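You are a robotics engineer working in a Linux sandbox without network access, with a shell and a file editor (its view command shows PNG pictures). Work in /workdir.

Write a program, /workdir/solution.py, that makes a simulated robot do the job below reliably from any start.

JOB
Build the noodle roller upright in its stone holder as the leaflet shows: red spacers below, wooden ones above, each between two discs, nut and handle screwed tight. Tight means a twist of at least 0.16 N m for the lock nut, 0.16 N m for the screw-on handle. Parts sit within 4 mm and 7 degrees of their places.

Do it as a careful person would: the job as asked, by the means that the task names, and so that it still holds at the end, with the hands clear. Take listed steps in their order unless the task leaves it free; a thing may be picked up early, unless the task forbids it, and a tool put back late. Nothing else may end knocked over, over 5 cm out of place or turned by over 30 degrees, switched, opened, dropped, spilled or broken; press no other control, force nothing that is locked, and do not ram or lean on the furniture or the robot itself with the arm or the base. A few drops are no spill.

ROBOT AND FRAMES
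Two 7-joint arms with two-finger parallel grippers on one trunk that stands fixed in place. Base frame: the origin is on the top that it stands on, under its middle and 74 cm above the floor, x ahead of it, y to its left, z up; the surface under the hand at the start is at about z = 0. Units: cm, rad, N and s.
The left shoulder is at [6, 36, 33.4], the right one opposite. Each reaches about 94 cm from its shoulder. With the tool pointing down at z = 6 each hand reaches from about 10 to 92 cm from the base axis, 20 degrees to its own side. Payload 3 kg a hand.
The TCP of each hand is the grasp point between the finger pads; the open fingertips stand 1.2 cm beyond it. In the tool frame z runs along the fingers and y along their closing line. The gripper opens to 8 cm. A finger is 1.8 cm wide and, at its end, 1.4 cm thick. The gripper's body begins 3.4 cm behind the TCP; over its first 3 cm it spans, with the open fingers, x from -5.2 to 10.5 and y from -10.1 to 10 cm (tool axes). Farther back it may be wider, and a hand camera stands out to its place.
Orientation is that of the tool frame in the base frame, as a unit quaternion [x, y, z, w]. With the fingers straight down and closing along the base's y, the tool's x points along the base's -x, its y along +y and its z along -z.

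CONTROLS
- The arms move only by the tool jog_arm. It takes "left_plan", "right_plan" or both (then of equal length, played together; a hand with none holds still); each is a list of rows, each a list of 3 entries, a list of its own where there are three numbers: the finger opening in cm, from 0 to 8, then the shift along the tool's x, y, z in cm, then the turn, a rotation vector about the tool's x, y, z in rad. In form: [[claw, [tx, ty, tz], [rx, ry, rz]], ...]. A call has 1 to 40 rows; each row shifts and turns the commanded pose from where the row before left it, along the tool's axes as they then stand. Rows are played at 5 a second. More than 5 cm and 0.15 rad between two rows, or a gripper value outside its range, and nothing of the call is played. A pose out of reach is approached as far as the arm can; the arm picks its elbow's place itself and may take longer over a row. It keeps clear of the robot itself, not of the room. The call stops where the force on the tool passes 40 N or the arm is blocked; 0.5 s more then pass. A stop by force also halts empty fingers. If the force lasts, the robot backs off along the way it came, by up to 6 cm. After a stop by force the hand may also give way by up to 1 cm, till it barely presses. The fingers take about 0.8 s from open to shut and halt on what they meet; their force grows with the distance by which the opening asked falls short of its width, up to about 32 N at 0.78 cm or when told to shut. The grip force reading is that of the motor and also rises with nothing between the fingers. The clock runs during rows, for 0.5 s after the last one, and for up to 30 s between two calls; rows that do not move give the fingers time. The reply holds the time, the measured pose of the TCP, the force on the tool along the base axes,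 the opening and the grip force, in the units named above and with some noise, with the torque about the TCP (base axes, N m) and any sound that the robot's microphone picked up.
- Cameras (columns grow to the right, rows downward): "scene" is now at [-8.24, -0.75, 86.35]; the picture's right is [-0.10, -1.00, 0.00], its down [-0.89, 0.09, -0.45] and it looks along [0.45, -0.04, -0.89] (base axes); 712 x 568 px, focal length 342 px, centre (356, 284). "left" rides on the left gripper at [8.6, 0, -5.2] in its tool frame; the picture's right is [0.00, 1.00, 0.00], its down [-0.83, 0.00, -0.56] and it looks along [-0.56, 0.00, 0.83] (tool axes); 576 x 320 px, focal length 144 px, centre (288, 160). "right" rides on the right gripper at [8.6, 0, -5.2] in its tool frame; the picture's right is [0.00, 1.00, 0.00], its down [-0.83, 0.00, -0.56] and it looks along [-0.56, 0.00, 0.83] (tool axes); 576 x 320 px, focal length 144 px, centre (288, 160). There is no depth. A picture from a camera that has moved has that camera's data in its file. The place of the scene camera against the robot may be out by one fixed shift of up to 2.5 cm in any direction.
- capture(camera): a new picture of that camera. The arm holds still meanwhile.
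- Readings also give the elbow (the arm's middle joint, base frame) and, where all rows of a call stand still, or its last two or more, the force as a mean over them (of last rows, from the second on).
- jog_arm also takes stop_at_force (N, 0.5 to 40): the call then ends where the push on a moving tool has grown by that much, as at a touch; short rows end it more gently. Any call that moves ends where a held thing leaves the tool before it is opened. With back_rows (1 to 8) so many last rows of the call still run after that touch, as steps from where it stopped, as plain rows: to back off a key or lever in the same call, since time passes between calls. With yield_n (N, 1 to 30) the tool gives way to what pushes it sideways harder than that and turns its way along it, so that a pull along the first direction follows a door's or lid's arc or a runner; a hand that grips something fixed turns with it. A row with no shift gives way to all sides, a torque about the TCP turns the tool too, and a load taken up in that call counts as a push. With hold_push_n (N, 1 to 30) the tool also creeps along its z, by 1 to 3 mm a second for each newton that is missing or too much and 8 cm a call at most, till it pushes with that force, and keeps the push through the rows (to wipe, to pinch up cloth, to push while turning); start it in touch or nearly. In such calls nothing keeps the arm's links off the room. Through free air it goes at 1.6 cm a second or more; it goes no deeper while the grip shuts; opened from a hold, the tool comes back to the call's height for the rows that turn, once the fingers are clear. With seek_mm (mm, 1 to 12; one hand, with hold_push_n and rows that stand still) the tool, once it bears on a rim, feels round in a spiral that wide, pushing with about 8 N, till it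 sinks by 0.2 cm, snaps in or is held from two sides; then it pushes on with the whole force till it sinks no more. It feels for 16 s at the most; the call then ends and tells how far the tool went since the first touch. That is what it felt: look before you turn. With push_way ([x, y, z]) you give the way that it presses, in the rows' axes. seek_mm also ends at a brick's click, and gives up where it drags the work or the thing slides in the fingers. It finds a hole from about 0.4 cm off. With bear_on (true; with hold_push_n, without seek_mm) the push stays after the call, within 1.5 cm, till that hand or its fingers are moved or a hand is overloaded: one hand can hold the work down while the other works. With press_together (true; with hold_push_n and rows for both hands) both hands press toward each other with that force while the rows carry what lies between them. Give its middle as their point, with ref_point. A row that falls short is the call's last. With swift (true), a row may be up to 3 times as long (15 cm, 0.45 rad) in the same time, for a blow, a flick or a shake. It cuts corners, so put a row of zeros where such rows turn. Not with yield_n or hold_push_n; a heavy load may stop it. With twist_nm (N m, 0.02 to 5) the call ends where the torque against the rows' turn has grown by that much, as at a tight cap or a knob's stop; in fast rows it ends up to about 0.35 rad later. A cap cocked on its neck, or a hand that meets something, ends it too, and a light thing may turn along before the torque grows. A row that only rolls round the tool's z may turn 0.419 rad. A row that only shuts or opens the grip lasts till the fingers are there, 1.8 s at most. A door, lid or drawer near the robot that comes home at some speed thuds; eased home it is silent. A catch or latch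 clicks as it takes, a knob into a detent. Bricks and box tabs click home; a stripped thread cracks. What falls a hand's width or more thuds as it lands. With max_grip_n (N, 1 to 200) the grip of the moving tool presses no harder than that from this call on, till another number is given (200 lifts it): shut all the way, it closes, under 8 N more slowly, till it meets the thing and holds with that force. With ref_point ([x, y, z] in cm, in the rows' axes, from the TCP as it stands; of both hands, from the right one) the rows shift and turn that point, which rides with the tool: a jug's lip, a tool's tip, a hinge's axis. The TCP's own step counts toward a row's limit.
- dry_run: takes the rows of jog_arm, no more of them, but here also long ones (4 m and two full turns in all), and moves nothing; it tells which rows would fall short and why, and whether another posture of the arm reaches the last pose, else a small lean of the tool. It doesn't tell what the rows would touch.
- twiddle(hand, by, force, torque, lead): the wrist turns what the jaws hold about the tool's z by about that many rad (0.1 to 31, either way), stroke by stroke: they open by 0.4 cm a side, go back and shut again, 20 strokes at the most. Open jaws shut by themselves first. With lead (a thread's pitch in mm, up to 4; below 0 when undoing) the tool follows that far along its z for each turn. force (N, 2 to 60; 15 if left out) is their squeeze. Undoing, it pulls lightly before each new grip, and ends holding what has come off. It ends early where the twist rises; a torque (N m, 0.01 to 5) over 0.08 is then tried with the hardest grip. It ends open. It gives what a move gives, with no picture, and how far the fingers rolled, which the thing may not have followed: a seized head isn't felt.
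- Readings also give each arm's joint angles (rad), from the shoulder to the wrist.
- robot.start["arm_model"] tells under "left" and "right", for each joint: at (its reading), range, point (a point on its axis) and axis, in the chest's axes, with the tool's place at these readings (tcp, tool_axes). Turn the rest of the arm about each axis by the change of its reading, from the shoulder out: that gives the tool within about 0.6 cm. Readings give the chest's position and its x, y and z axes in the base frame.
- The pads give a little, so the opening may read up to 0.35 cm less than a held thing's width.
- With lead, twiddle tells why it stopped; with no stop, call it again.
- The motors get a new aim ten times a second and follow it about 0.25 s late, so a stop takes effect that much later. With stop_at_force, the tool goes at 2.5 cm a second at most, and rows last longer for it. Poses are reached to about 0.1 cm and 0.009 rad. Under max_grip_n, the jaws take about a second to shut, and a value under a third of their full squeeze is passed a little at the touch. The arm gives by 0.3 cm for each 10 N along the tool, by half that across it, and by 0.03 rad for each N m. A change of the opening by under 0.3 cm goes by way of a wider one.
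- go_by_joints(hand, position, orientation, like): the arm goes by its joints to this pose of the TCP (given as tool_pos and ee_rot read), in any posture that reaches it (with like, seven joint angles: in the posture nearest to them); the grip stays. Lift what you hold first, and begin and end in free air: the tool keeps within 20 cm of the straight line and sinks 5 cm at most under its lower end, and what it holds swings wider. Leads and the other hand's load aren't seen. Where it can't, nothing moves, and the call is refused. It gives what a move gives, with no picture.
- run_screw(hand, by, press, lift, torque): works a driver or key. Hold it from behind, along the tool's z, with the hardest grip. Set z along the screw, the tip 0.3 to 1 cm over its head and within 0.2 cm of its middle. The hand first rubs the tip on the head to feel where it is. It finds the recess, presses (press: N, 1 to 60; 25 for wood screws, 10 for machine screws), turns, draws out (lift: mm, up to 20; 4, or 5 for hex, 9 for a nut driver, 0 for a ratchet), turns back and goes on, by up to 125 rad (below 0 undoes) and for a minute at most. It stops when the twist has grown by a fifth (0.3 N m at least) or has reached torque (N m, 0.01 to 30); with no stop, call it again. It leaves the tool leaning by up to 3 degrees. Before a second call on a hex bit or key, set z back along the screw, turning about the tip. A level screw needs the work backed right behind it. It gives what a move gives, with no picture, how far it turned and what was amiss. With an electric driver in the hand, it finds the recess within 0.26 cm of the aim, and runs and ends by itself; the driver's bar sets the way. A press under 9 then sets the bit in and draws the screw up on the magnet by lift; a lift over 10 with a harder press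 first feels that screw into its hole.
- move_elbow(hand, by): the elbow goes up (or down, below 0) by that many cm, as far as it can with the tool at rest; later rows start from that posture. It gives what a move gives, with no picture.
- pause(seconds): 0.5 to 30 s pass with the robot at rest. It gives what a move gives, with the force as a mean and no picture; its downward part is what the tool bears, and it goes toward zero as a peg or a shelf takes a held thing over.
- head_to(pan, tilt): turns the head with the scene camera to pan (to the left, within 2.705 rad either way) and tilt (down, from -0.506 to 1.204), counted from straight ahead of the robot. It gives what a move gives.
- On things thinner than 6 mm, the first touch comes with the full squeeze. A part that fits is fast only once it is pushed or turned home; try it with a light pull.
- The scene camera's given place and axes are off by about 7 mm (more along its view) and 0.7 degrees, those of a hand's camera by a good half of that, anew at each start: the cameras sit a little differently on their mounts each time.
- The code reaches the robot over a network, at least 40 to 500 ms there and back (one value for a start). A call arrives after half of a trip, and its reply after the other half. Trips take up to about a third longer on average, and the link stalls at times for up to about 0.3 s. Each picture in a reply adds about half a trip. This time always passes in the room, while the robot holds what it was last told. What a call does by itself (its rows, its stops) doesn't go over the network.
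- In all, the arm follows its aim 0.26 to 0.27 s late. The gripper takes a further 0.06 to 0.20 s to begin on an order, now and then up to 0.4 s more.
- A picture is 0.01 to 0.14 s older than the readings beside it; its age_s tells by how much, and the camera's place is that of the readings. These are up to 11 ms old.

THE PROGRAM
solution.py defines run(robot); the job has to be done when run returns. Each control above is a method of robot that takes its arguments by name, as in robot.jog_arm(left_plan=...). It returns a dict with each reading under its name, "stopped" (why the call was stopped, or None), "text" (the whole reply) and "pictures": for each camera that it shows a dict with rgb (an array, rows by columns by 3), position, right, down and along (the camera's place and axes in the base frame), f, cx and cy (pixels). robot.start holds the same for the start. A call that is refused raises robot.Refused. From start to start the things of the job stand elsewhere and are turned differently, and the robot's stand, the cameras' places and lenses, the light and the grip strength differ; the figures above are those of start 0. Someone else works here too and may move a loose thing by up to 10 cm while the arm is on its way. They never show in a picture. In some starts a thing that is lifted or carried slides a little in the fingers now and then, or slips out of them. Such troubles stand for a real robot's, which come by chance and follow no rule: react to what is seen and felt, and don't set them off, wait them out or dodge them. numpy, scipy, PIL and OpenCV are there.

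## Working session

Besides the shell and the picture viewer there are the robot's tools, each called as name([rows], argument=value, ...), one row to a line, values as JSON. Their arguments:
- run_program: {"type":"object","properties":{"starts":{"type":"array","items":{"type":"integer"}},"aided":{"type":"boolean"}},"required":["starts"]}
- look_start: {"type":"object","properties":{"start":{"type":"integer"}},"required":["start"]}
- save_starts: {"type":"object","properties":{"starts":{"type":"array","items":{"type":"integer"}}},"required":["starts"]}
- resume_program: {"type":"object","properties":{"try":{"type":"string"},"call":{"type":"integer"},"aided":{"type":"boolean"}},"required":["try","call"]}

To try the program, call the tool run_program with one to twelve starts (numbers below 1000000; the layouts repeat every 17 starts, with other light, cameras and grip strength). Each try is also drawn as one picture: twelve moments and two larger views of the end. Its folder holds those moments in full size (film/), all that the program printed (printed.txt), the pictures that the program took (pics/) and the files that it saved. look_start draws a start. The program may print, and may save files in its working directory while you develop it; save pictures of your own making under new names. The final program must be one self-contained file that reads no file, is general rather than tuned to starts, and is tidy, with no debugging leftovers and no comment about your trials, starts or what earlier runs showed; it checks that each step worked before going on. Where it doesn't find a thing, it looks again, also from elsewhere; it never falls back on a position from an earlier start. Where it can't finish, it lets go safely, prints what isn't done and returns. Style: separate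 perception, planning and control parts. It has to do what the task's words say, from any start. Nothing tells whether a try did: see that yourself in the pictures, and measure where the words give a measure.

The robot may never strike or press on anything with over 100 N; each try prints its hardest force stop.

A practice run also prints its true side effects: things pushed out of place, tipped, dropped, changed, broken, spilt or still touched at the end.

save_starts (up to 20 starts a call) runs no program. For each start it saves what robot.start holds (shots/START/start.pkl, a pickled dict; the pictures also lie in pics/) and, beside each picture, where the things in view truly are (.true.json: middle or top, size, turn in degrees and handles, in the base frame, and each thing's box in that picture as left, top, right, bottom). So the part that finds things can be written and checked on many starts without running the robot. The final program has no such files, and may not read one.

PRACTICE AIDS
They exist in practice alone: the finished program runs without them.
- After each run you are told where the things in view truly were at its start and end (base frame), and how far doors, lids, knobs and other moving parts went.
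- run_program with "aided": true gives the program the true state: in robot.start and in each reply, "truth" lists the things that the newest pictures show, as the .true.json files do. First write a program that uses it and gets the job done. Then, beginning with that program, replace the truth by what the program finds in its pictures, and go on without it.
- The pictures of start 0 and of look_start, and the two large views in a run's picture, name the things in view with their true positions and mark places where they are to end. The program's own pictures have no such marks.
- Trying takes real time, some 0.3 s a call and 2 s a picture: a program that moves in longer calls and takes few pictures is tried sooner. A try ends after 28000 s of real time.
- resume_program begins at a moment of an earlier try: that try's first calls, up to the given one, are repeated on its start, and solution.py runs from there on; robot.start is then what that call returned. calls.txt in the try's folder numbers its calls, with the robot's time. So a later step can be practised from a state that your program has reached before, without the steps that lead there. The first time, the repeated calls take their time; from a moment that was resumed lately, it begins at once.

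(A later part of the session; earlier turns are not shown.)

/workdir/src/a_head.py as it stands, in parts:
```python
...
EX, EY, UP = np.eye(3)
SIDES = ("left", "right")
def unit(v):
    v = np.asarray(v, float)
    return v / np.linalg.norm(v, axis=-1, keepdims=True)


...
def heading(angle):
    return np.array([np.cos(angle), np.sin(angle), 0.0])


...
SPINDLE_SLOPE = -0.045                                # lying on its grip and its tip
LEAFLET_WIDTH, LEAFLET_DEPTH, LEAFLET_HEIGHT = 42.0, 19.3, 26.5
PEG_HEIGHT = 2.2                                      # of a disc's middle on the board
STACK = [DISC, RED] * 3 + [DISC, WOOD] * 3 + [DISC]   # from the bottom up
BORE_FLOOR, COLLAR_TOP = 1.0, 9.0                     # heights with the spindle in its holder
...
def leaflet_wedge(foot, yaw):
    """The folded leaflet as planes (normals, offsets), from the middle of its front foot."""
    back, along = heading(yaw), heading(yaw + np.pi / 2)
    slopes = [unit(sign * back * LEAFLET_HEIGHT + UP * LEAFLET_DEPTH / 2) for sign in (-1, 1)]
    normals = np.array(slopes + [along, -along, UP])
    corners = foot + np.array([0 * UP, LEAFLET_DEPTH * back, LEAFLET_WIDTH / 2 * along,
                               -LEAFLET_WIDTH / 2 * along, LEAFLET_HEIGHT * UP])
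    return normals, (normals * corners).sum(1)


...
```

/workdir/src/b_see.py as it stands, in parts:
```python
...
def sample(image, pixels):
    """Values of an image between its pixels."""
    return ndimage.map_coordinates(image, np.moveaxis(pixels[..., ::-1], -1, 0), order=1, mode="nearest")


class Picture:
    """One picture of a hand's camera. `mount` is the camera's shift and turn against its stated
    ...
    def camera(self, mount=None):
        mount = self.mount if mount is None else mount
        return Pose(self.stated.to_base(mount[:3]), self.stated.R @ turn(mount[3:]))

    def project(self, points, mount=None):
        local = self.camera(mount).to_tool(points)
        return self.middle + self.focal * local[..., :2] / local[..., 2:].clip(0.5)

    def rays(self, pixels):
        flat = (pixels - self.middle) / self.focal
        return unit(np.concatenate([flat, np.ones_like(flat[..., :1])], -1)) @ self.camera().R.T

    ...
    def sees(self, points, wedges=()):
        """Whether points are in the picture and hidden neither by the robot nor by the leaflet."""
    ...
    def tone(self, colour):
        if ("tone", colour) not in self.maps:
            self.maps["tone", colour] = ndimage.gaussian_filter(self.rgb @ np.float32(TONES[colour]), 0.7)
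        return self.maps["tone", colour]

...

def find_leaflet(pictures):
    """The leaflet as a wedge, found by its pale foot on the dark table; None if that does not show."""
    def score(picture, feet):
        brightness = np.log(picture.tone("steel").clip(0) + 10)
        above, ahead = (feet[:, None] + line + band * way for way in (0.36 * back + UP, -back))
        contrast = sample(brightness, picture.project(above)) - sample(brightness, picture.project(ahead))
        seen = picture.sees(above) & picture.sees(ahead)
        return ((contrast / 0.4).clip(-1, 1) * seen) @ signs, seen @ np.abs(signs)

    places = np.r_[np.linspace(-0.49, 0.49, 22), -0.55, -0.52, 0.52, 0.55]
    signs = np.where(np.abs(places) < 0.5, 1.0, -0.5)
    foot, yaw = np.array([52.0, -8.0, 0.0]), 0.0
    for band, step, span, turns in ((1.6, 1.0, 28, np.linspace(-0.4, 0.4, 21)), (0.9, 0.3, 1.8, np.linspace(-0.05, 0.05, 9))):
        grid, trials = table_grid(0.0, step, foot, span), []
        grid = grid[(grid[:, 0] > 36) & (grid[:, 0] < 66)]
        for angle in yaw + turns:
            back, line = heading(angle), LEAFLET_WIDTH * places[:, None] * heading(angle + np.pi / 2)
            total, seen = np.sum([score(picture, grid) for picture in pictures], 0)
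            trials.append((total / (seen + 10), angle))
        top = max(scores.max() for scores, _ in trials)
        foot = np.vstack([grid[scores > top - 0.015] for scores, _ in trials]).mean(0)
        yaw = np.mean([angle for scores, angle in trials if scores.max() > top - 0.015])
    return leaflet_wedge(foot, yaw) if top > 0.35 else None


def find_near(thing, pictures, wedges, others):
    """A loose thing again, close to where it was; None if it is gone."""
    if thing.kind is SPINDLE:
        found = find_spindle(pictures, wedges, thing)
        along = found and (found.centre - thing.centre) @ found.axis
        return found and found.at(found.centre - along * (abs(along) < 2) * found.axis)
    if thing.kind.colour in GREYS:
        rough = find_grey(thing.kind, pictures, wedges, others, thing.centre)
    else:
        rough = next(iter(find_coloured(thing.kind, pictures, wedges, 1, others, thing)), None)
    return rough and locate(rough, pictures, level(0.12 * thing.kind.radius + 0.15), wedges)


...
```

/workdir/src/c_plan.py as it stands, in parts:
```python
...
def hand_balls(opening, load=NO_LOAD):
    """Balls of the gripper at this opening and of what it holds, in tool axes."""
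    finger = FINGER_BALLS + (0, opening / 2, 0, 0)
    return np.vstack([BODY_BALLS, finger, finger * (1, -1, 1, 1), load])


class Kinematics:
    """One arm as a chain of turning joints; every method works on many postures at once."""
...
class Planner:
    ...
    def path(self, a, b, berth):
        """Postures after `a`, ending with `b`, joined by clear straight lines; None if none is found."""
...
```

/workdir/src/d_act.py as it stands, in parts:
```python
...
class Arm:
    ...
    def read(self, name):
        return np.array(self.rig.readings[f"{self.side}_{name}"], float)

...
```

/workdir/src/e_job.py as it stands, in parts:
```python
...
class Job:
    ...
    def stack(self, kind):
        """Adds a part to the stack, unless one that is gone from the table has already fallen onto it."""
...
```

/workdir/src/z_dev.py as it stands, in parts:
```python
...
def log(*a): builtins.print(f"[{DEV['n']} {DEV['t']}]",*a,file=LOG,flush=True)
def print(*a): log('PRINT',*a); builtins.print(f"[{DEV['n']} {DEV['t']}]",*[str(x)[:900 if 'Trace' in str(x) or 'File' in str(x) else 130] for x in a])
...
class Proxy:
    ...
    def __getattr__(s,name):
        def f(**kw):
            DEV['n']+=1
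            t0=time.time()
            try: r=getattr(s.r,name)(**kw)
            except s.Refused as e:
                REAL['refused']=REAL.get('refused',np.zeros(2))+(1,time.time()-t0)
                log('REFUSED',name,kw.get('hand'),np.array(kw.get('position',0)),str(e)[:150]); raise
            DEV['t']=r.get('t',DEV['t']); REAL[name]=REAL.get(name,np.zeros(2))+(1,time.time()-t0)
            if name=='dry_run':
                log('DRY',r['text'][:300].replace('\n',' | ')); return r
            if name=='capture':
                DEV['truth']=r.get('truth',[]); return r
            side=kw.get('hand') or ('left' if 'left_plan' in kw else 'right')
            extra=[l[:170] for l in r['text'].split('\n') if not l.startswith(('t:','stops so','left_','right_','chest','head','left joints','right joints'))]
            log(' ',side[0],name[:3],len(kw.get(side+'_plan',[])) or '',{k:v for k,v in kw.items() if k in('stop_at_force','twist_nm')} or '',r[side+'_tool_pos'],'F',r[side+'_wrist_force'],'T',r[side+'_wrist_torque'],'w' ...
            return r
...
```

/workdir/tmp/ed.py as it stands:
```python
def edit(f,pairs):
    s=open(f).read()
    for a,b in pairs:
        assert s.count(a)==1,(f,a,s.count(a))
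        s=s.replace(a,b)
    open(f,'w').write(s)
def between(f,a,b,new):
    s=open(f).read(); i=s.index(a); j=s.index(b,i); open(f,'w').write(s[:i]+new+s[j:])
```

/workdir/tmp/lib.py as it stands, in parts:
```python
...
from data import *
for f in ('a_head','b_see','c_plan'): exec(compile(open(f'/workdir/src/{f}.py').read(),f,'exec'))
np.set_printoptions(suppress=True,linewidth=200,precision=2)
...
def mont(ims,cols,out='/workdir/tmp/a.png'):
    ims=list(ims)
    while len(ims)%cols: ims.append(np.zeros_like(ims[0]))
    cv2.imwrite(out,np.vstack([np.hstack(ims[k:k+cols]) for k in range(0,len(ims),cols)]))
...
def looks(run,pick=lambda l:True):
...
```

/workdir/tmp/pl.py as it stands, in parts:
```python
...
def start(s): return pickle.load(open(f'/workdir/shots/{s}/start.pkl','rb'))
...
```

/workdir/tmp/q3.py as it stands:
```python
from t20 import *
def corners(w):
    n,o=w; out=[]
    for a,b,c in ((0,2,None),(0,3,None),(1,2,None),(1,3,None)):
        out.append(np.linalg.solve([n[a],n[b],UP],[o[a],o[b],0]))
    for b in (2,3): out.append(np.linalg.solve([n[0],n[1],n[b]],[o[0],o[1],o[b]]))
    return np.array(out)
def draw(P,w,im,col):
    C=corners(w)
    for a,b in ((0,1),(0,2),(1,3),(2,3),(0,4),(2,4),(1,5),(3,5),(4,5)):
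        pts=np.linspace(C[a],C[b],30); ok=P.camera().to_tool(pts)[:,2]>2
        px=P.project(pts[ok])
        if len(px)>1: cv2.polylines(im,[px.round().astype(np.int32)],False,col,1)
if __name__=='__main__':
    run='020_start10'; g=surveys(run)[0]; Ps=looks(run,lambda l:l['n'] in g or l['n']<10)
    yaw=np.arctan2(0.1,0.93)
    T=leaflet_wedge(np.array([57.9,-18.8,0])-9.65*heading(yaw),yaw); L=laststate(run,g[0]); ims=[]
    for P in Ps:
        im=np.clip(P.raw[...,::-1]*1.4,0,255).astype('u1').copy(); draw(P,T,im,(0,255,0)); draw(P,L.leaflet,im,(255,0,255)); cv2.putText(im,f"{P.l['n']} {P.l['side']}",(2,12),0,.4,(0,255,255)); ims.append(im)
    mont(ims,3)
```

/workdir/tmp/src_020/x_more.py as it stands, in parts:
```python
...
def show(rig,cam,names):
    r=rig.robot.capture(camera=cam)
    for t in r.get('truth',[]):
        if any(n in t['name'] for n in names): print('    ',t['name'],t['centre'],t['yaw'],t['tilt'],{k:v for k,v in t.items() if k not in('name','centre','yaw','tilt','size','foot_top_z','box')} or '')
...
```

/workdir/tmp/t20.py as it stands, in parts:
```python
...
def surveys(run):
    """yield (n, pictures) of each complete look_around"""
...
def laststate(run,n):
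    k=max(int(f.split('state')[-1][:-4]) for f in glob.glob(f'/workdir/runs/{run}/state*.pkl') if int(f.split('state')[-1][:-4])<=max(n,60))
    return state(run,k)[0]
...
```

View /workdir/tmp/a.png

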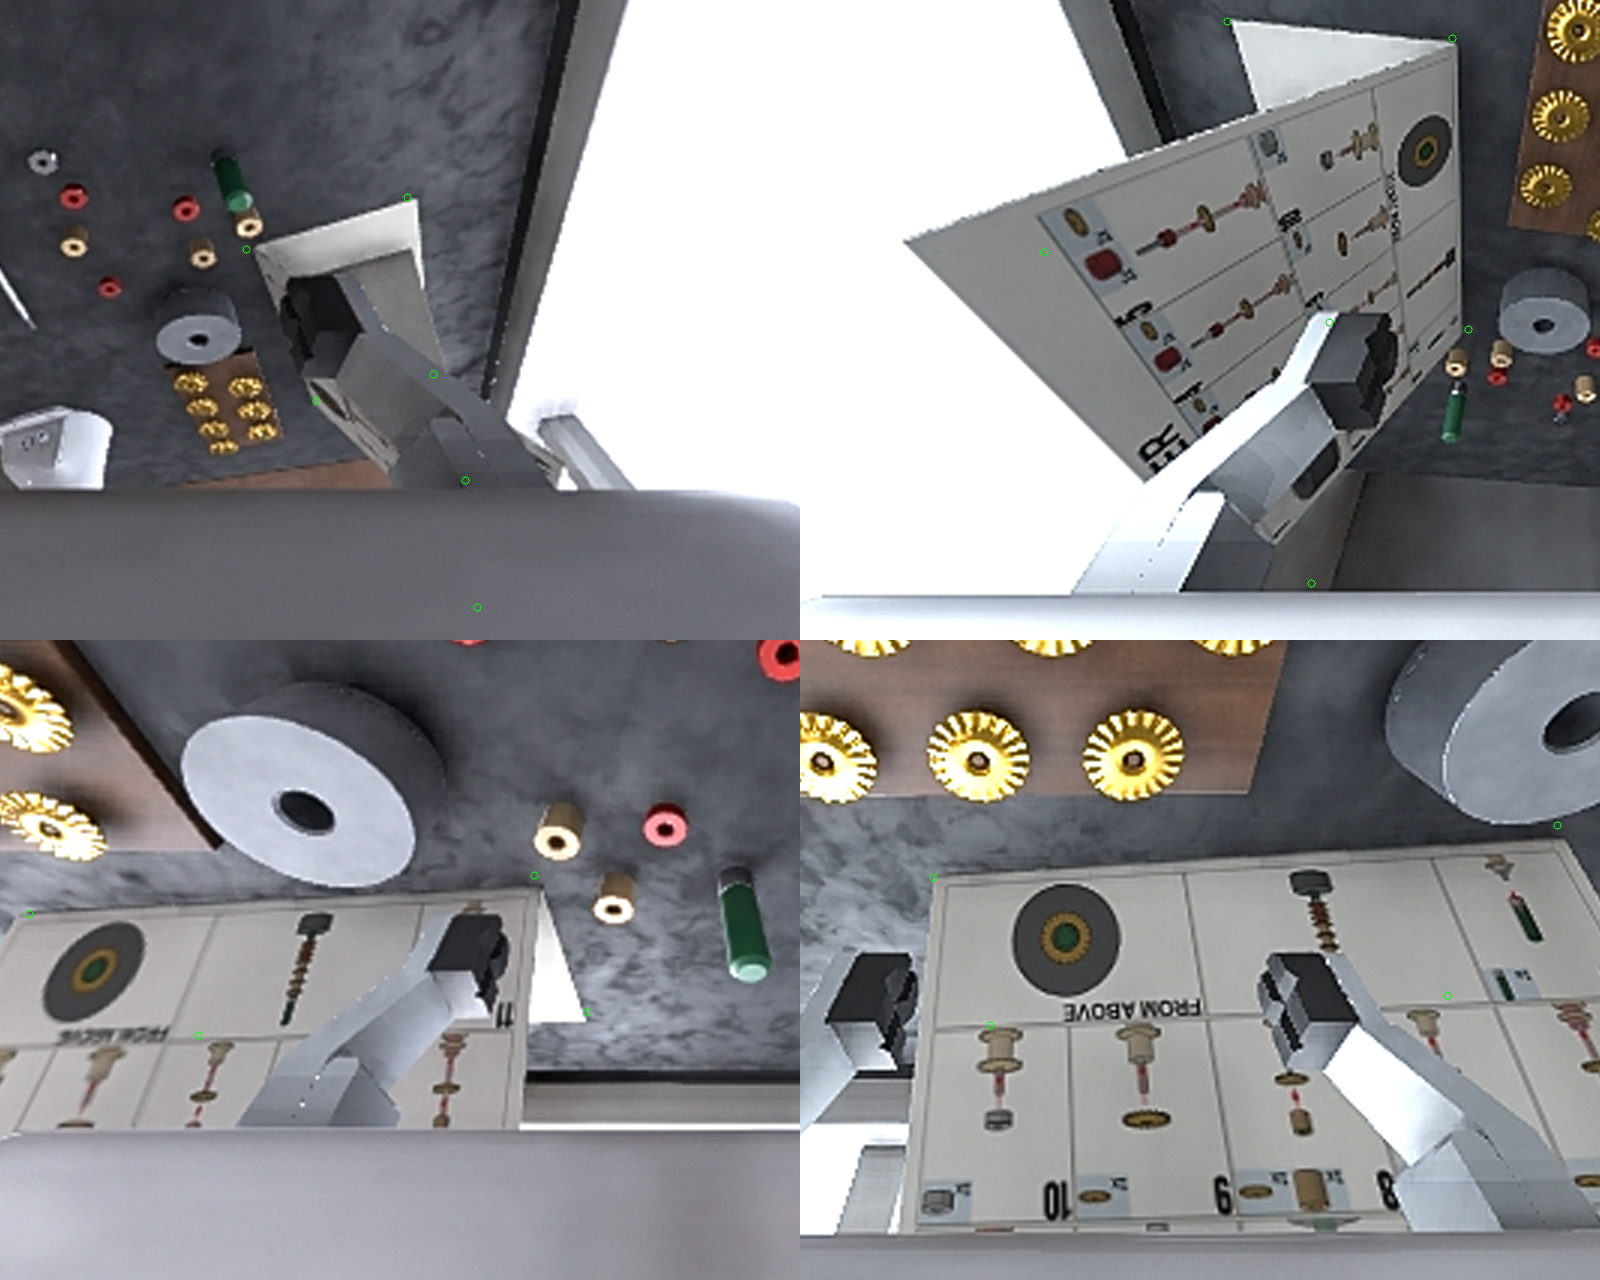

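View /workdir/runs/020_start10/film/08_840s.png

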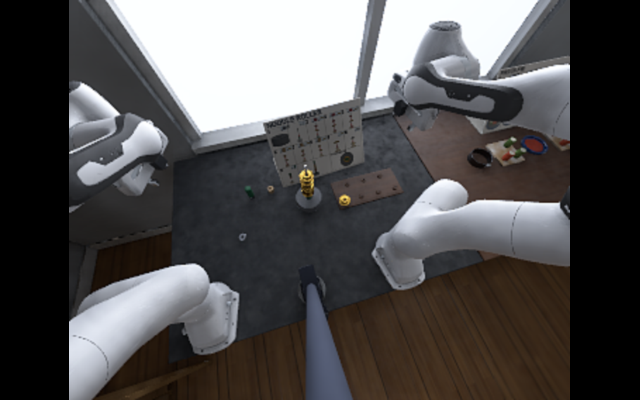

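```bash
cd /workdir/tmp && cat > q5.py <<'E'
from q3 import *
run='020_start10'; P=looks(run,lambda l:l['n'] in (8,))[0]
def hit(P,px,z):
    r=P.rays(np.array(px,float)); c=P.camera().p; return c+r*(z-c[2])/r[2]
f=lambda x,y:((x-800+110)/3-.5,(y+320)/3-.5)
for name,px,z in (('top right',f(905,241),26.5),('top left',f(1272,541),26.5),('foot right',f(1457,45),0),('foot left',f(1462,335),0),('back right',f(1230,21),0)): print(name,hit(P,px,z))
ims=[]
for s in range(17):
    im=cv2.imread(f'/workdir/shots/{s}/pics/000_scene.png') if os.path.exists(f'/workdir/shots/{s}/pics/000_scene.png') else start(s)['pictures']['scene']['rgb'][...,::-1]
    ims.append(np.clip(im[60:360,156:556]*1.3,0,255).astype('u1'))
mont(ims,4)
E
python3 q5.py
```

```text
top right [ 64.78 -39.37  26.5 ]
top left [57.27 -8.95 26.5 ]
foot right [ 50.14 -40.19   0.  ]
foot left [46.83  2.49  0.  ]
back right [ 69.55 -38.72   0.  ]
```

View /workdir/tmp/a.png

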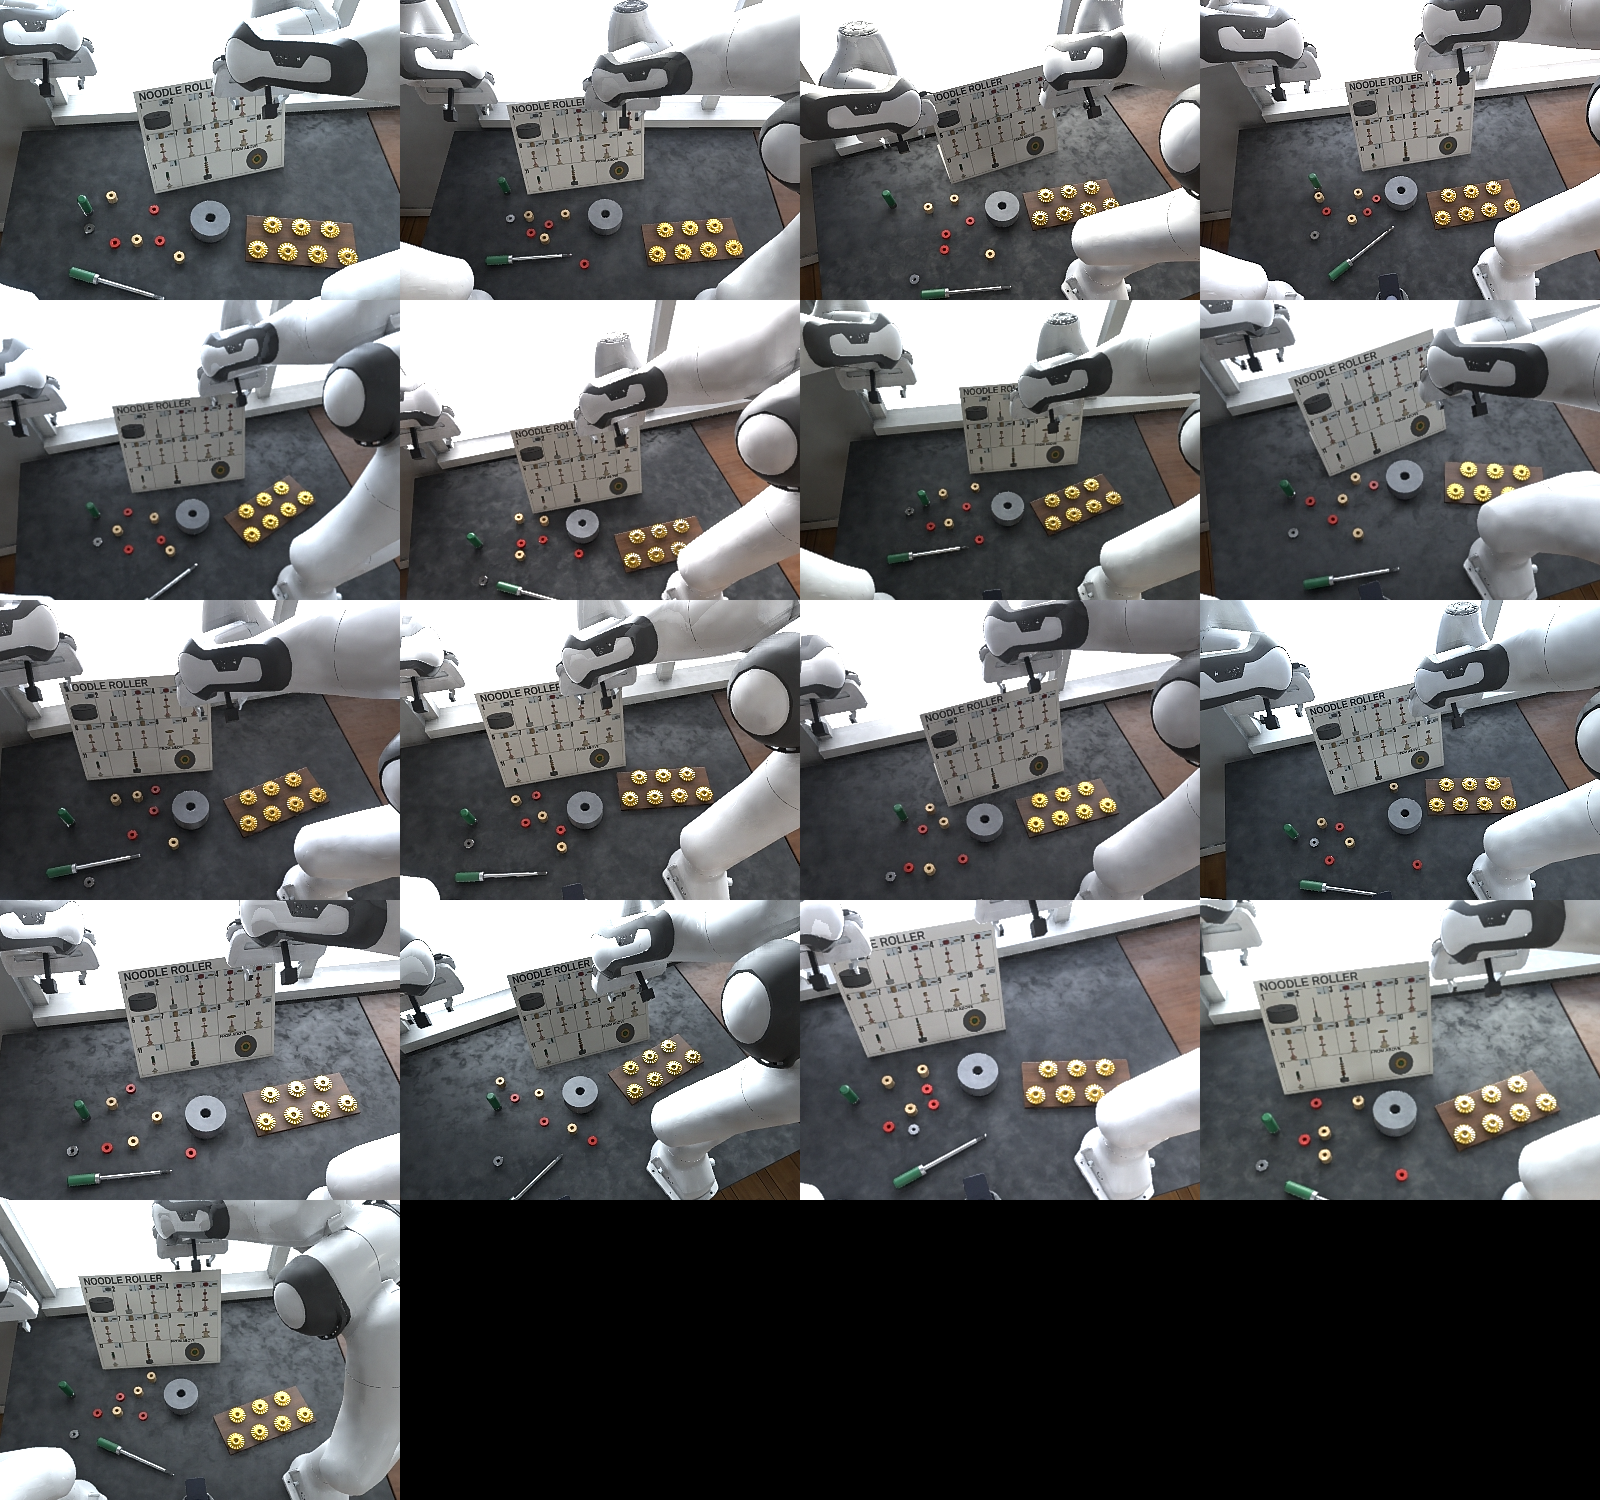

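```bash
cd /workdir/tmp && cat ed.py && python3 - <<'E'
exec(open('/workdir/tmp/ed.py').read())
edit('a_head',[("LEAFLET_WIDTH, LEAFLET_DEPTH, LEAFLET_HEIGHT = 42.0, 19.3, 26.5\n","LEAFLET_WIDTH, LEAFLET_DEPTH, LEAFLET_HEIGHT = 42.0, 19.3, 26.5\nLEAFLET_LEAN = 13.8                                   # its top edge is this far behind its foot\n"),
('''    """The folded leaflet as planes (normals, offsets), from the middle of its front foot."""
    back, along = heading(yaw), heading(yaw + np.pi / 2)
    slopes = [unit(sign * back * LEAFLET_HEIGHT + UP * LEAFLET_DEPTH / 2) for sign in (-1, 1)]
''','''    """The leaflet on its stand as planes (normals, offsets), from the middle of its foot."""
    back, along = heading(yaw), heading(yaw + np.pi / 2)
    slopes = [unit(LEAFLET_LEAN * UP - LEAFLET_HEIGHT * back),
              unit((LEAFLET_DEPTH - LEAFLET_LEAN - 1) * UP + LEAFLET_HEIGHT * back)]
''')])
between('b_see','def find_leaflet(','def find_near(','''def leaflet_score(pictures, feet, yaw, band):
    """Scores the step in brightness across the leaflet's foot and across the lower part of its sides."""
    back, along = heading(yaw), heading(yaw + np.pi / 2)
    rise = unit(LEAFLET_LEAN * back + LEAFLET_HEIGHT * UP)
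    edges = [(np.linspace(-0.47, 0.47, 16)[:, None] * LEAFLET_WIDTH * along, rise, -back, False)]
    edges += [(np.arange(2, 10, 1.5)[:, None] * rise + LEAFLET_WIDTH / 2 * side, -side, side, True)
              for side in (along, -along)]
    total, count = 0.0, 10.0
    for picture in pictures:
        brightness = np.log(picture.tone("steel").clip(0) + 10)
        for line, inward, outward, either_way in edges:
            on, off = (feet[:, None] + line + band * way for way in (inward, outward))
            step = (sample(brightness, picture.project(on)) - sample(brightness, picture.project(off))) / 0.4
            seen = picture.sees(feet[:, None] + line)
            total, count = total + ((np.abs(step) if either_way else step).clip(-1, 1) * seen).sum(1), count + seen.sum(1)
    return total / count


def find_leaflet(overview, pictures):
    """The leaflet as a wedge, roughly from the overview and then from the hands' pictures; None if it does not show."""
    foot, yaw = np.array([51.0, -8.0, 0.0]), 0.0
    for shown, band, spans, swing in (([overview], 1.3, (15, 28), 0.4), (pictures, 1.0, (3.5, 3.5), 0.06),
                                      (pictures, 0.5, (0.8, 0.8), 0.015)):
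        steps = [np.arange(-span, span + 1e-6, 0.7 * band) for span in spans]
        grid = foot + np.stack(np.meshgrid(*steps, 0.0), -1).reshape(-1, 3)
        yaws = yaw + np.arange(-swing, swing + 1e-6, 0.03 * band)
        scores = np.array([leaflet_score(shown, grid, angle, band) for angle in yaws])
        if scores.max() < 0.3:
            return None
        turns, places = np.nonzero(scores > scores.max() - 0.02)
        foot, yaw = grid[places].mean(0), yaws[turns].mean()
    return leaflet_wedge(foot, yaw)


''')
E
cat > q6.py <<'E'
from q3 import *
def scene(s):
    st=start(s); K={d:Kinematics(st,d) for d in SIDES}
    B=[K[d].balls(np.array([st[d+'_joint angles']]),hand_balls(8.)) for d in SIDES]
    balls=(np.vstack([b[0][0] for b in B]),np.concatenate([b[1] for b in B]))
    P=Picture(st['pictures']['scene'],np.zeros(6),balls); P.raw=st['pictures']['scene']['rgb']; return P
def cen(w):
    if w is None: return None
    C=corners(w); return np.r_[C[:4,:2].mean(0),np.degrees(np.arctan2(-w[0][0][1],-w[0][0][0]))]
if __name__=='__main__':
  ims=[]
  for run in ['018_start0','017_start7']+[f'020_start{s}' for s in (1,2,3,4,5,6,8,9,10,11,13,14)]:
    s=int(run.split('start')[1]); g=surveys(run)[0]; S=scene(s)
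    first=looks(run,lambda l:l['n']<g[0]); Ps=looks(run,lambda l:l['n'] in g)
    for P in first: P.mount=np.zeros(6)
    t=time.time(); w0=find_leaflet(S,[S]); t0=time.time()-t; t=time.time(); w1=find_leaflet(S,first[:2]); t1=time.time()-t; t=time.time(); w2=find_leaflet(S,Ps); t2=time.time()-t
    print(run,cen(w0),cen(w1),cen(w2),np.round([t0,t1,t2],1),'old',cen(laststate(run,g[0]).leaflet),flush=True)
    pickle.dump(w2,open(f'leaf{s}.pkl','wb'))
    P=[p for p in Ps if p.l['side']=='right'][0] if 0 else Ps[0]
    for P in (Ps[0],Ps[-1]):
        im=np.clip(P.raw[...,::-1]*1.4,0,255).astype('u1').copy(); w2 and draw(P,w2,im,(255,0,255)); cv2.putText(im,f"{run} {P.l['n']}",(102,12),0,.4,(0,255,255)); ims.append(im[:,100:476])
  mont(ims,5)
E
python3 q6.py
```

```text
def edit(f,pairs):
    s=open(f).read()
    for a,b in pairs:
        assert s.count(a)==1,(f,a,s.count(a))
        s=s.replace(a,b)
    open(f,'w').write(s)
def between(f,a,b,new):
    s=open(f).read(); i=s.index(a); j=s.index(b,i); open(f,'w').write(s[:i]+new+s[j:])Traceback (most recent call last):
  File "<stdin>", line 2, in <module>
  File "<string>", line 2, in edit
FileNotFoundError: [Errno 2] No such file or directory: 'a_head'
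Traceback (most recent call last):
  File "/workdir/tmp/q6.py", line 16, in <module>
    t=time.time(); w0=find_leaflet(S,[S]); t0=time.time()-t; t=time.time(); w1=find_leaflet(S,first[:2]); t1=time.time()-t; t=time.time(); w2=find_leaflet(S,Ps); t2=time.time()-t
                      ~~~~~~~~~~~~^^^^^^^
TypeError: find_leaflet() takes 1 positional argument but 2 were given
```

```bash
cd /workdir/tmp && cat > ed.py <<'E'
import os
def _p(f): return f if os.path.exists(f) else f'/workdir/src/{f}.py'
def edit(f,pairs):
    f=_p(f); s=open(f).read()
    for a,b in pairs:
        assert s.count(a)==1,(f,a,s.count(a))
        s=s.replace(a,b)
    open(f,'w').write(s)
def between(f,a,b,new):
    f=_p(f); s=open(f).read(); i=s.index(a); j=s.index(b,i); open(f,'w').write(s[:i]+new+s[j:])
E
python3 - <<'E'
exec(open('/workdir/tmp/ed.py').read())
edit('a_head',[("LEAFLET_WIDTH, LEAFLET_DEPTH, LEAFLET_HEIGHT = 42.0, 19.3, 26.5\n","LEAFLET_WIDTH, LEAFLET_DEPTH, LEAFLET_HEIGHT = 42.0, 19.3, 26.5\nLEAFLET_LEAN = 13.8                                   # its top edge is this far behind its foot\n"),
('''    """The folded leaflet as planes (normals, offsets), from the middle of its front foot."""
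    back, along = heading(yaw), heading(yaw + np.pi / 2)
    slopes = [unit(sign * back * LEAFLET_HEIGHT + UP * LEAFLET_DEPTH / 2) for sign in (-1, 1)]
''','''    """The leaflet on its stand as planes (normals, offsets), from the middle of its foot."""
    back, along = heading(yaw), heading(yaw + np.pi / 2)
    slopes = [unit(LEAFLET_LEAN * UP - LEAFLET_HEIGHT * back),
              unit((LEAFLET_DEPTH - LEAFLET_LEAN - 1) * UP + LEAFLET_HEIGHT * back)]
''')])
between('b_see','def find_leaflet(','def find_near(','''def leaflet_score(pictures, feet, yaw, band):
    """Scores the step in brightness across the leaflet's foot and across the lower part of its sides."""
    back, along = heading(yaw), heading(yaw + np.pi / 2)
    rise = unit(LEAFLET_LEAN * back + LEAFLET_HEIGHT * UP)
    edges = [(np.linspace(-0.47, 0.47, 16)[:, None] * LEAFLET_WIDTH * along, rise, -back, False)]
    edges += [(np.arange(2, 10, 1.5)[:, None] * rise + LEAFLET_WIDTH / 2 * side, -side, side, True)
              for side in (along, -along)]
    total, count = 0.0, 10.0
    for picture in pictures:
        brightness = np.log(picture.tone("steel").clip(0) + 10)
        for line, inward, outward, either_way in edges:
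            on, off = (feet[:, None] + line + band * way for way in (inward, outward))
            step = (sample(brightness, picture.project(on)) - sample(brightness, picture.project(off))) / 0.4
            seen = picture.sees(feet[:, None] + line)
            total, count = total + ((np.abs(step) if either_way else step).clip(-1, 1) * seen).sum(1), count + seen.sum(1)
    return total / count


def find_leaflet(overview, pictures):
    """The leaflet as a wedge, roughly from the overview and then from the hands' pictures; None if it does not show."""
    foot, yaw = np.array([51.0, -8.0, 0.0]), 0.0
    for shown, band, spans, swing in (([overview], 1.3, (15, 28), 0.4), (pictures, 1.0, (3.5, 3.5), 0.06),
                                      (pictures, 0.5, (0.8, 0.8), 0.015)):
        steps = [np.arange(-span, span + 1e-6, 0.7 * band) for span in spans]
        grid = foot + np.stack(np.meshgrid(*steps, 0.0), -1).reshape(-1, 3)
        yaws = yaw + np.arange(-swing, swing + 1e-6, 0.03 * band)
        scores = np.array([leaflet_score(shown, grid, angle, band) for angle in yaws])
        if scores.max() < 0.3:
            return None
        turns, places = np.nonzero(scores > scores.max() - 0.02)
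        foot, yaw = grid[places].mean(0), yaws[turns].mean()
    return leaflet_wedge(foot, yaw)


''')
E
python3 q6.py
```

```text
Traceback (most recent call last):
  File "/workdir/tmp/q6.py", line 17, in <module>
    print(run,cen(w0),cen(w1),cen(w2),np.round([t0,t1,t2],1),'old',cen(laststate(run,g[0]).leaflet),flush=True)
                                                                       ~~~~~~~~~^^^^^^^^^^
  File "/workdir/tmp/t20.py", line 15, in laststate
    k=max(int(f.split('state')[-1][:-4]) for f in glob.glob(f'/workdir/runs/{run}/state*.pkl') if int(f.split('state')[-1][:-4])<=max(n,60))
ValueError: max() iterable argument is empty
```

View /workdir/tmp/a.png

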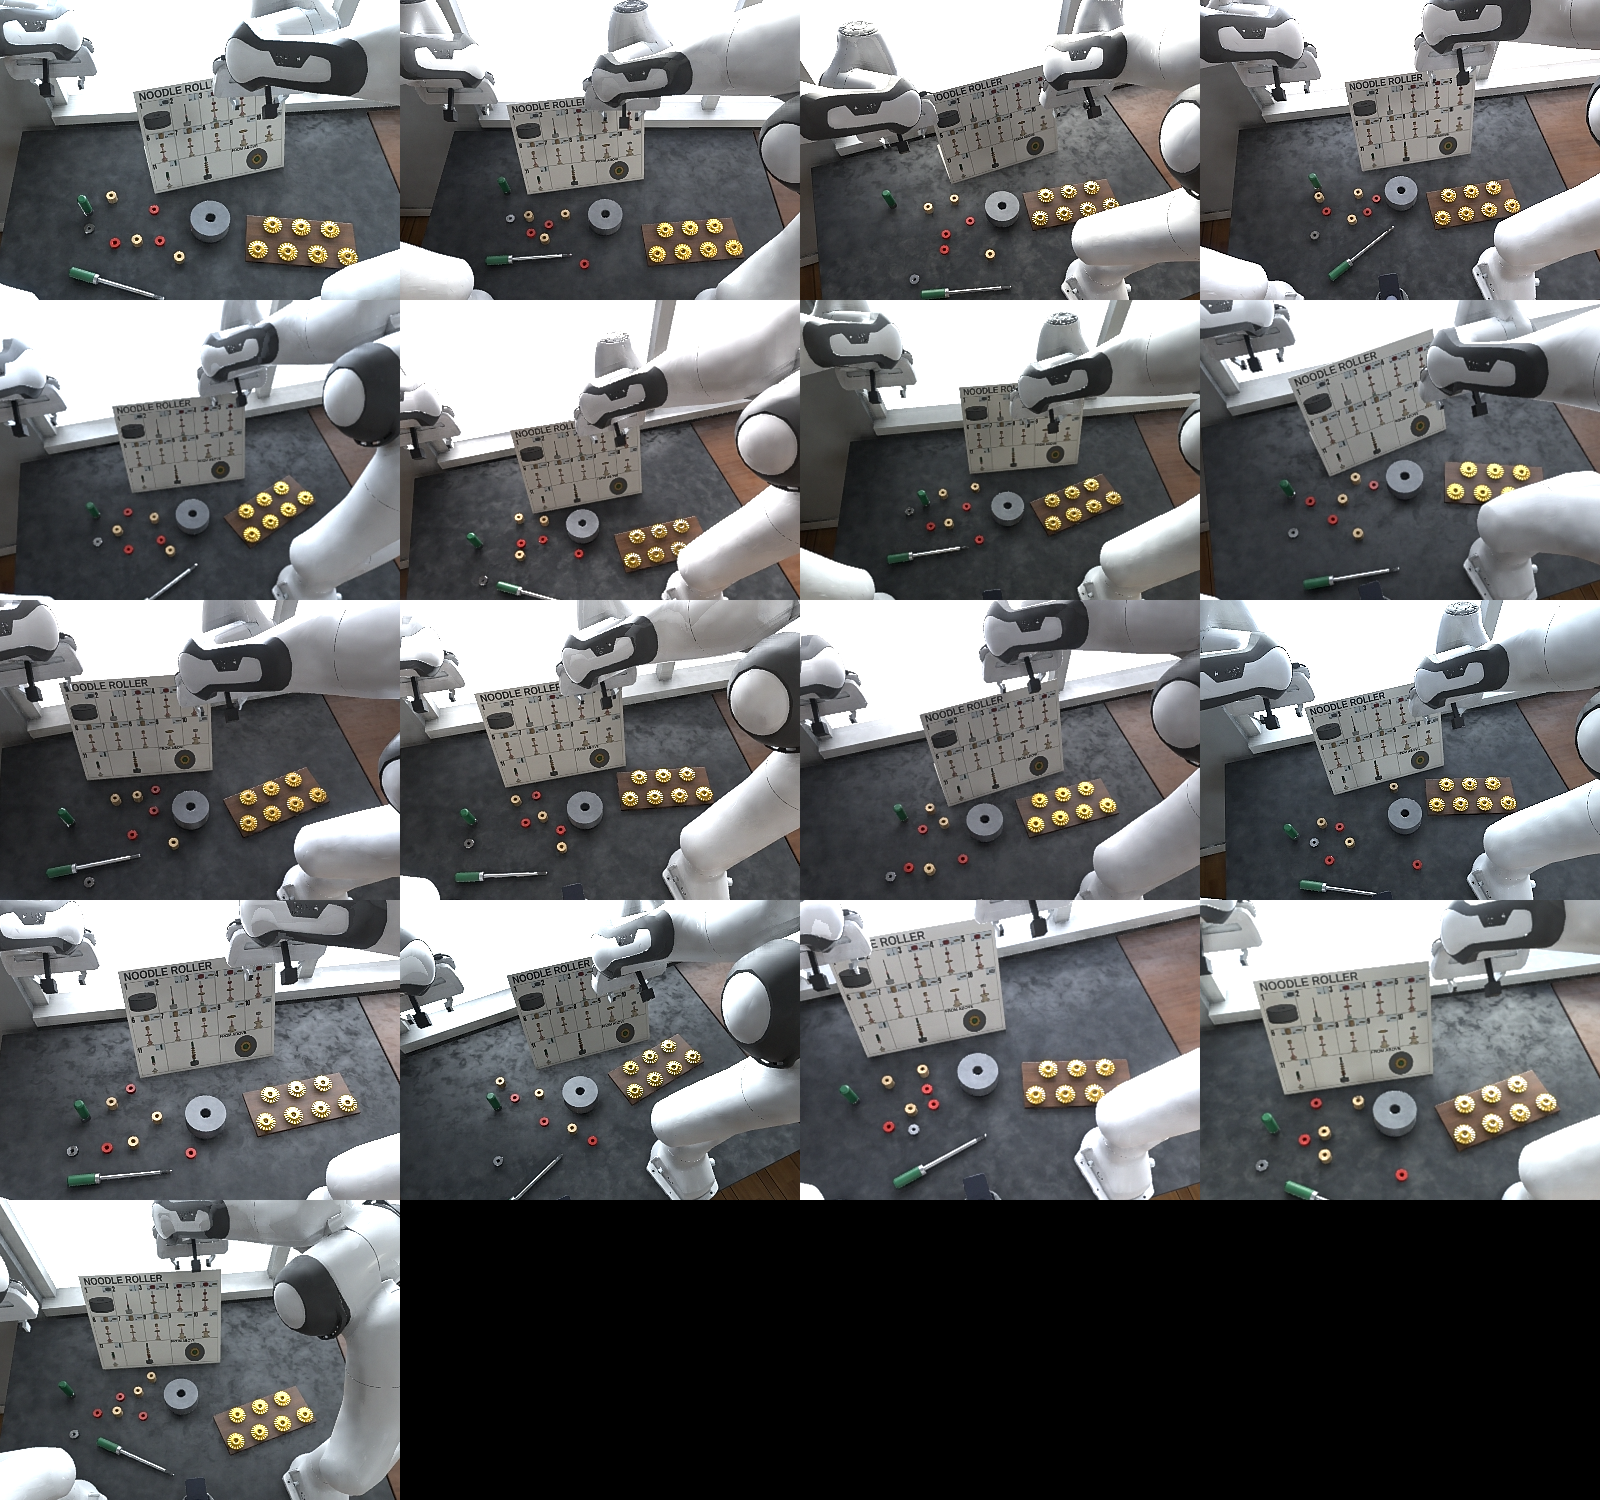

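```bash
cd /workdir/tmp && sed -i "s/,'old',cen(laststate(run,g\[0\]).leaflet)//" q6.py && python3 q6.py
```

```text
018_start0 [ 59.17 -10.9    8.59] [ 61.47 -11.8   10.2 ] [ 61.56 -11.82   9.71] [0.3 0.3 0.4]
017_start7 [ 57.58 -13.31   9.97] [ 58.63 -15.65   9.97] [ 58.54 -15.91   9.11] [0.3 0.3 0.4]
020_start1 [60.64  6.32  8.93] [59.12  4.09  9.1 ] [59.48  4.22  8.81] [0.3 0.3 0.4]
020_start2 [ 63.19 -26.02   1.72] [ 63.88 -25.25   2.15] [ 63.71 -25.95   2.15] [0.3 0.3 0.4]
020_start3 [ 60.84 -16.81   1.99] [ 59.58 -16.74   2.09] [ 59.64 -16.49   2.23] [0.3 0.3 0.4]
020_start4 [ 57.88 -13.22  -5.17] [ 60.81 -10.17  -4.38] [ 60.45 -11.1   -5.1 ] [0.3 0.3 0.4]
020_start5 [ 57.79 -13.22  -2.46] [ 56.78 -13.15  -2.23] [ 56.43 -13.55  -2.52] [0.3 0.3 0.3]
020_start6 [ 64.1  -17.77   0.13] [ 64.07 -17.12   0.16] [ 64.1  -17.53  -0.52] [0.3 0.3 0.4]
020_start8 [60.58  0.67 -7.26] [63.77  2.44 -8.08] [63.23  0.4  -7.15] [0.3 0.3 0.4]
020_start9 [56.43 -2.71  0.1 ] [56.43 -5.85 -0.57] [56.43 -5.49 -0.86] [0.3 0.3 0.3]
020_start10 [ 55.49 -20.53   3.78] [ 57.95 -18.33   4.33] [ 58.12 -18.59   4.47] [0.3 0.3 0.4]
020_start11 [ 56.04 -12.45   2.91] [ 58.   -12.84   3.  ] [ 57.98 -12.25   2.51] [0.3 0.3 0.4]
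020_start13 [ 44.54 -31.6   11.47] None None [0.3 0.3 0.3]
020_start14 [62.13 -1.69 -3.02] [61.3  -0.37 -2.05] [61.27 -0.03 -2.12] [0.3 0.3 0.3]
```

```bash
cd /workdir/tmp && cat > q7.py <<'E'
from q6 import *
def score(pictures, feet, yaw, band, top, tone):
    back, along = heading(yaw), heading(yaw + np.pi / 2)
    rise = unit(LEAFLET_LEAN * back + LEAFLET_HEIGHT * UP)
    edges = [(np.linspace(-0.47, 0.47, 16)[:, None] * LEAFLET_WIDTH * along, rise, -back, False)]
    edges += [(np.linspace(2, top, 8)[:, None] * rise + LEAFLET_WIDTH / 2 * side, -side, side, True) for side in (along, -along)]
    total, count = 0.0, 10.0
    for picture in pictures:
        brightness = np.log(tone(picture).clip(0) + 10)
        for line, inward, outward, either_way in edges:
            on, off = (feet[:, None] + line + band * way for way in (inward, outward))
            step = (sample(brightness, picture.project(on)) - sample(brightness, picture.project(off))) / 0.4
            seen = picture.sees(feet[:, None] + line)
            total, count = total + ((np.abs(step) if either_way else step).clip(-1, 1) * seen).sum(1), count + seen.sum(1)
    return total / count
grid=np.mgrid[36:66:.9,-36:20:.9,0:1].reshape(3,-1).T; yaws=np.arange(-.4,.41,.04)
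for s in range(17):
    S=scene(s); out=[]
    for top,tone in ((10,lambda P:P.tone('steel')),(28,lambda P:P.tone('steel')),(10,lambda P:ndimage.gaussian_filter(P.rgb.min(-1),.7)),(20,lambda P:ndimage.gaussian_filter(P.rgb.min(-1),.7)),(28,lambda P:ndimage.gaussian_filter(P.rgb.min(-1),.7))):
        sc=np.array([score([S],grid,y,1.3,top,tone) for y in yaws]).max(0); k=sc.argmax()
        out.append(f'{grid[k][:2].round(0)} {sc[k]:.2f}/{sc[np.linalg.norm(grid-grid[k],axis=1)>4].max():.2f}')
    print(s,' | '.join(out),flush=True)
E
python3 q7.py
```

```text
0 [ 49. -13.] 0.76/0.53 | [ 49. -13.] 0.73/0.55 | [ 49. -13.] 0.76/0.52 | [ 49. -13.] 0.75/0.52 | [ 49. -13.] 0.72/0.55
1 [50.  4.] 0.76/0.55 | [50.  4.] 0.72/0.54 | [50.  4.] 0.76/0.56 | [50.  5.] 0.76/0.53 | [50.  4.] 0.72/0.54
2 [ 54. -25.] 0.51/0.47 | [ 53. -28.] 0.53/0.48 | [ 54. -25.] 0.51/0.45 | [ 53. -28.] 0.49/0.46 | [ 53. -28.] 0.50/0.46
3 [ 50. -17.] 0.67/0.54 | [ 50. -17.] 0.65/0.51 | [ 50. -17.] 0.62/0.53 | [ 50. -17.] 0.60/0.52 | [ 50. -17.] 0.62/0.51
4 [ 48. -12.] 0.67/0.49 | [ 48. -12.] 0.70/0.49 | [ 48. -12.] 0.64/0.49 | [ 48. -12.] 0.68/0.49 | [ 48. -12.] 0.69/0.50
5 [ 49. -12.] 0.69/0.54 | [ 49. -12.] 0.69/0.53 | [ 48. -14.] 0.65/0.54 | [ 49. -13.] 0.62/0.54 | [ 49. -12.] 0.65/0.53
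6 [ 54. -17.] 0.76/0.55 | [ 54. -17.] 0.73/0.52 | [ 54. -17.] 0.76/0.53 | [ 54. -17.] 0.73/0.51 | [ 54. -17.] 0.73/0.53
7 [ 48. -14.] 0.74/0.52 | [ 48. -14.] 0.71/0.56 | [ 48. -14.] 0.73/0.52 | [ 48. -14.] 0.73/0.56 | [ 48. -14.] 0.71/0.56
8 [50.  2.] 0.76/0.52 | [50.  2.] 0.76/0.53 | [50.  2.] 0.76/0.53 | [50.  2.] 0.76/0.53 | [50.  2.] 0.76/0.53
9 [47. -2.] 0.73/0.53 | [46. -3.] 0.72/0.51 | [47. -2.] 0.70/0.52 | [46. -3.] 0.72/0.52 | [46. -3.] 0.70/0.51
10 [ 45. -21.] 0.69/0.57 | [ 45. -21.] 0.67/0.52 | [ 45. -21.] 0.64/0.57 | [ 45. -21.] 0.61/0.55 | [ 46. -22.] 0.63/0.52
11 [ 46. -14.] 0.75/0.55 | [ 47. -14.] 0.71/0.51 | [ 46. -13.] 0.75/0.52 | [ 46. -13.] 0.73/0.56 | [ 46. -13.] 0.71/0.57
12 [ 53. -13.] 0.62/0.50 | [ 53. -13.] 0.63/0.52 | [ 53. -13.] 0.56/0.49 | [ 53. -13.] 0.60/0.52 | [ 53. -13.] 0.59/0.50
13 [ 36. -34.] 0.50/0.44 | [ 49. -30.] 0.48/0.43 | [ 36. -34.] 0.50/0.43 | [ 50. -22.] 0.43/0.42 | [ 50. -29.] 0.44/0.41
14 [51. -1.] 0.75/0.53 | [51. -1.] 0.74/0.51 | [51. -1.] 0.72/0.53 | [52.  0.] 0.73/0.54 | [52. -2.] 0.72/0.51
15 [50. -1.] 0.69/0.54 | [51. -1.] 0.67/0.57 | [50. -1.] 0.67/0.54 | [50. -2.] 0.67/0.53 | [51. -1.] 0.66/0.57
16 [50.  7.] 0.74/0.50 | [50.  6.] 0.73/0.49 | [50.  7.] 0.73/0.50 | [50.  6.] 0.71/0.50 | [50.  6.] 0.72/0.49
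```

```bash
cd /workdir/tmp && cat > q8.py <<'E'
from q6 import *
ims=[]
for s in (2,13,12,3):
    S=scene(s); lg=np.log(ndimage.gaussian_filter(S.rgb,(1,1,0))+4)
    c=S.project(np.array([52,-15,5.])).astype(int); sl=np.s_[c[1]-70:c[1]+70,c[0]-110:c[0]+110]
    ch=lg[...,0]+lg[...,1]-2*lg[...,2]
    row=[np.clip(S.raw[...,::-1]*1.6,0,255)[sl],np.repeat(np.clip(128+ch*300,0,255)[sl][...,None],3,-1),np.repeat(np.clip(128+(ch*1.5+lg[...,1]-4.3)*100,0,255)[sl][...,None],3,-1)]
    ims+=[cv2.resize(r.astype('u1'),None,fx=2,fy=2) for r in row]
mont(ims,3)
E
python3 q8.py
```

```text
(no output)
```

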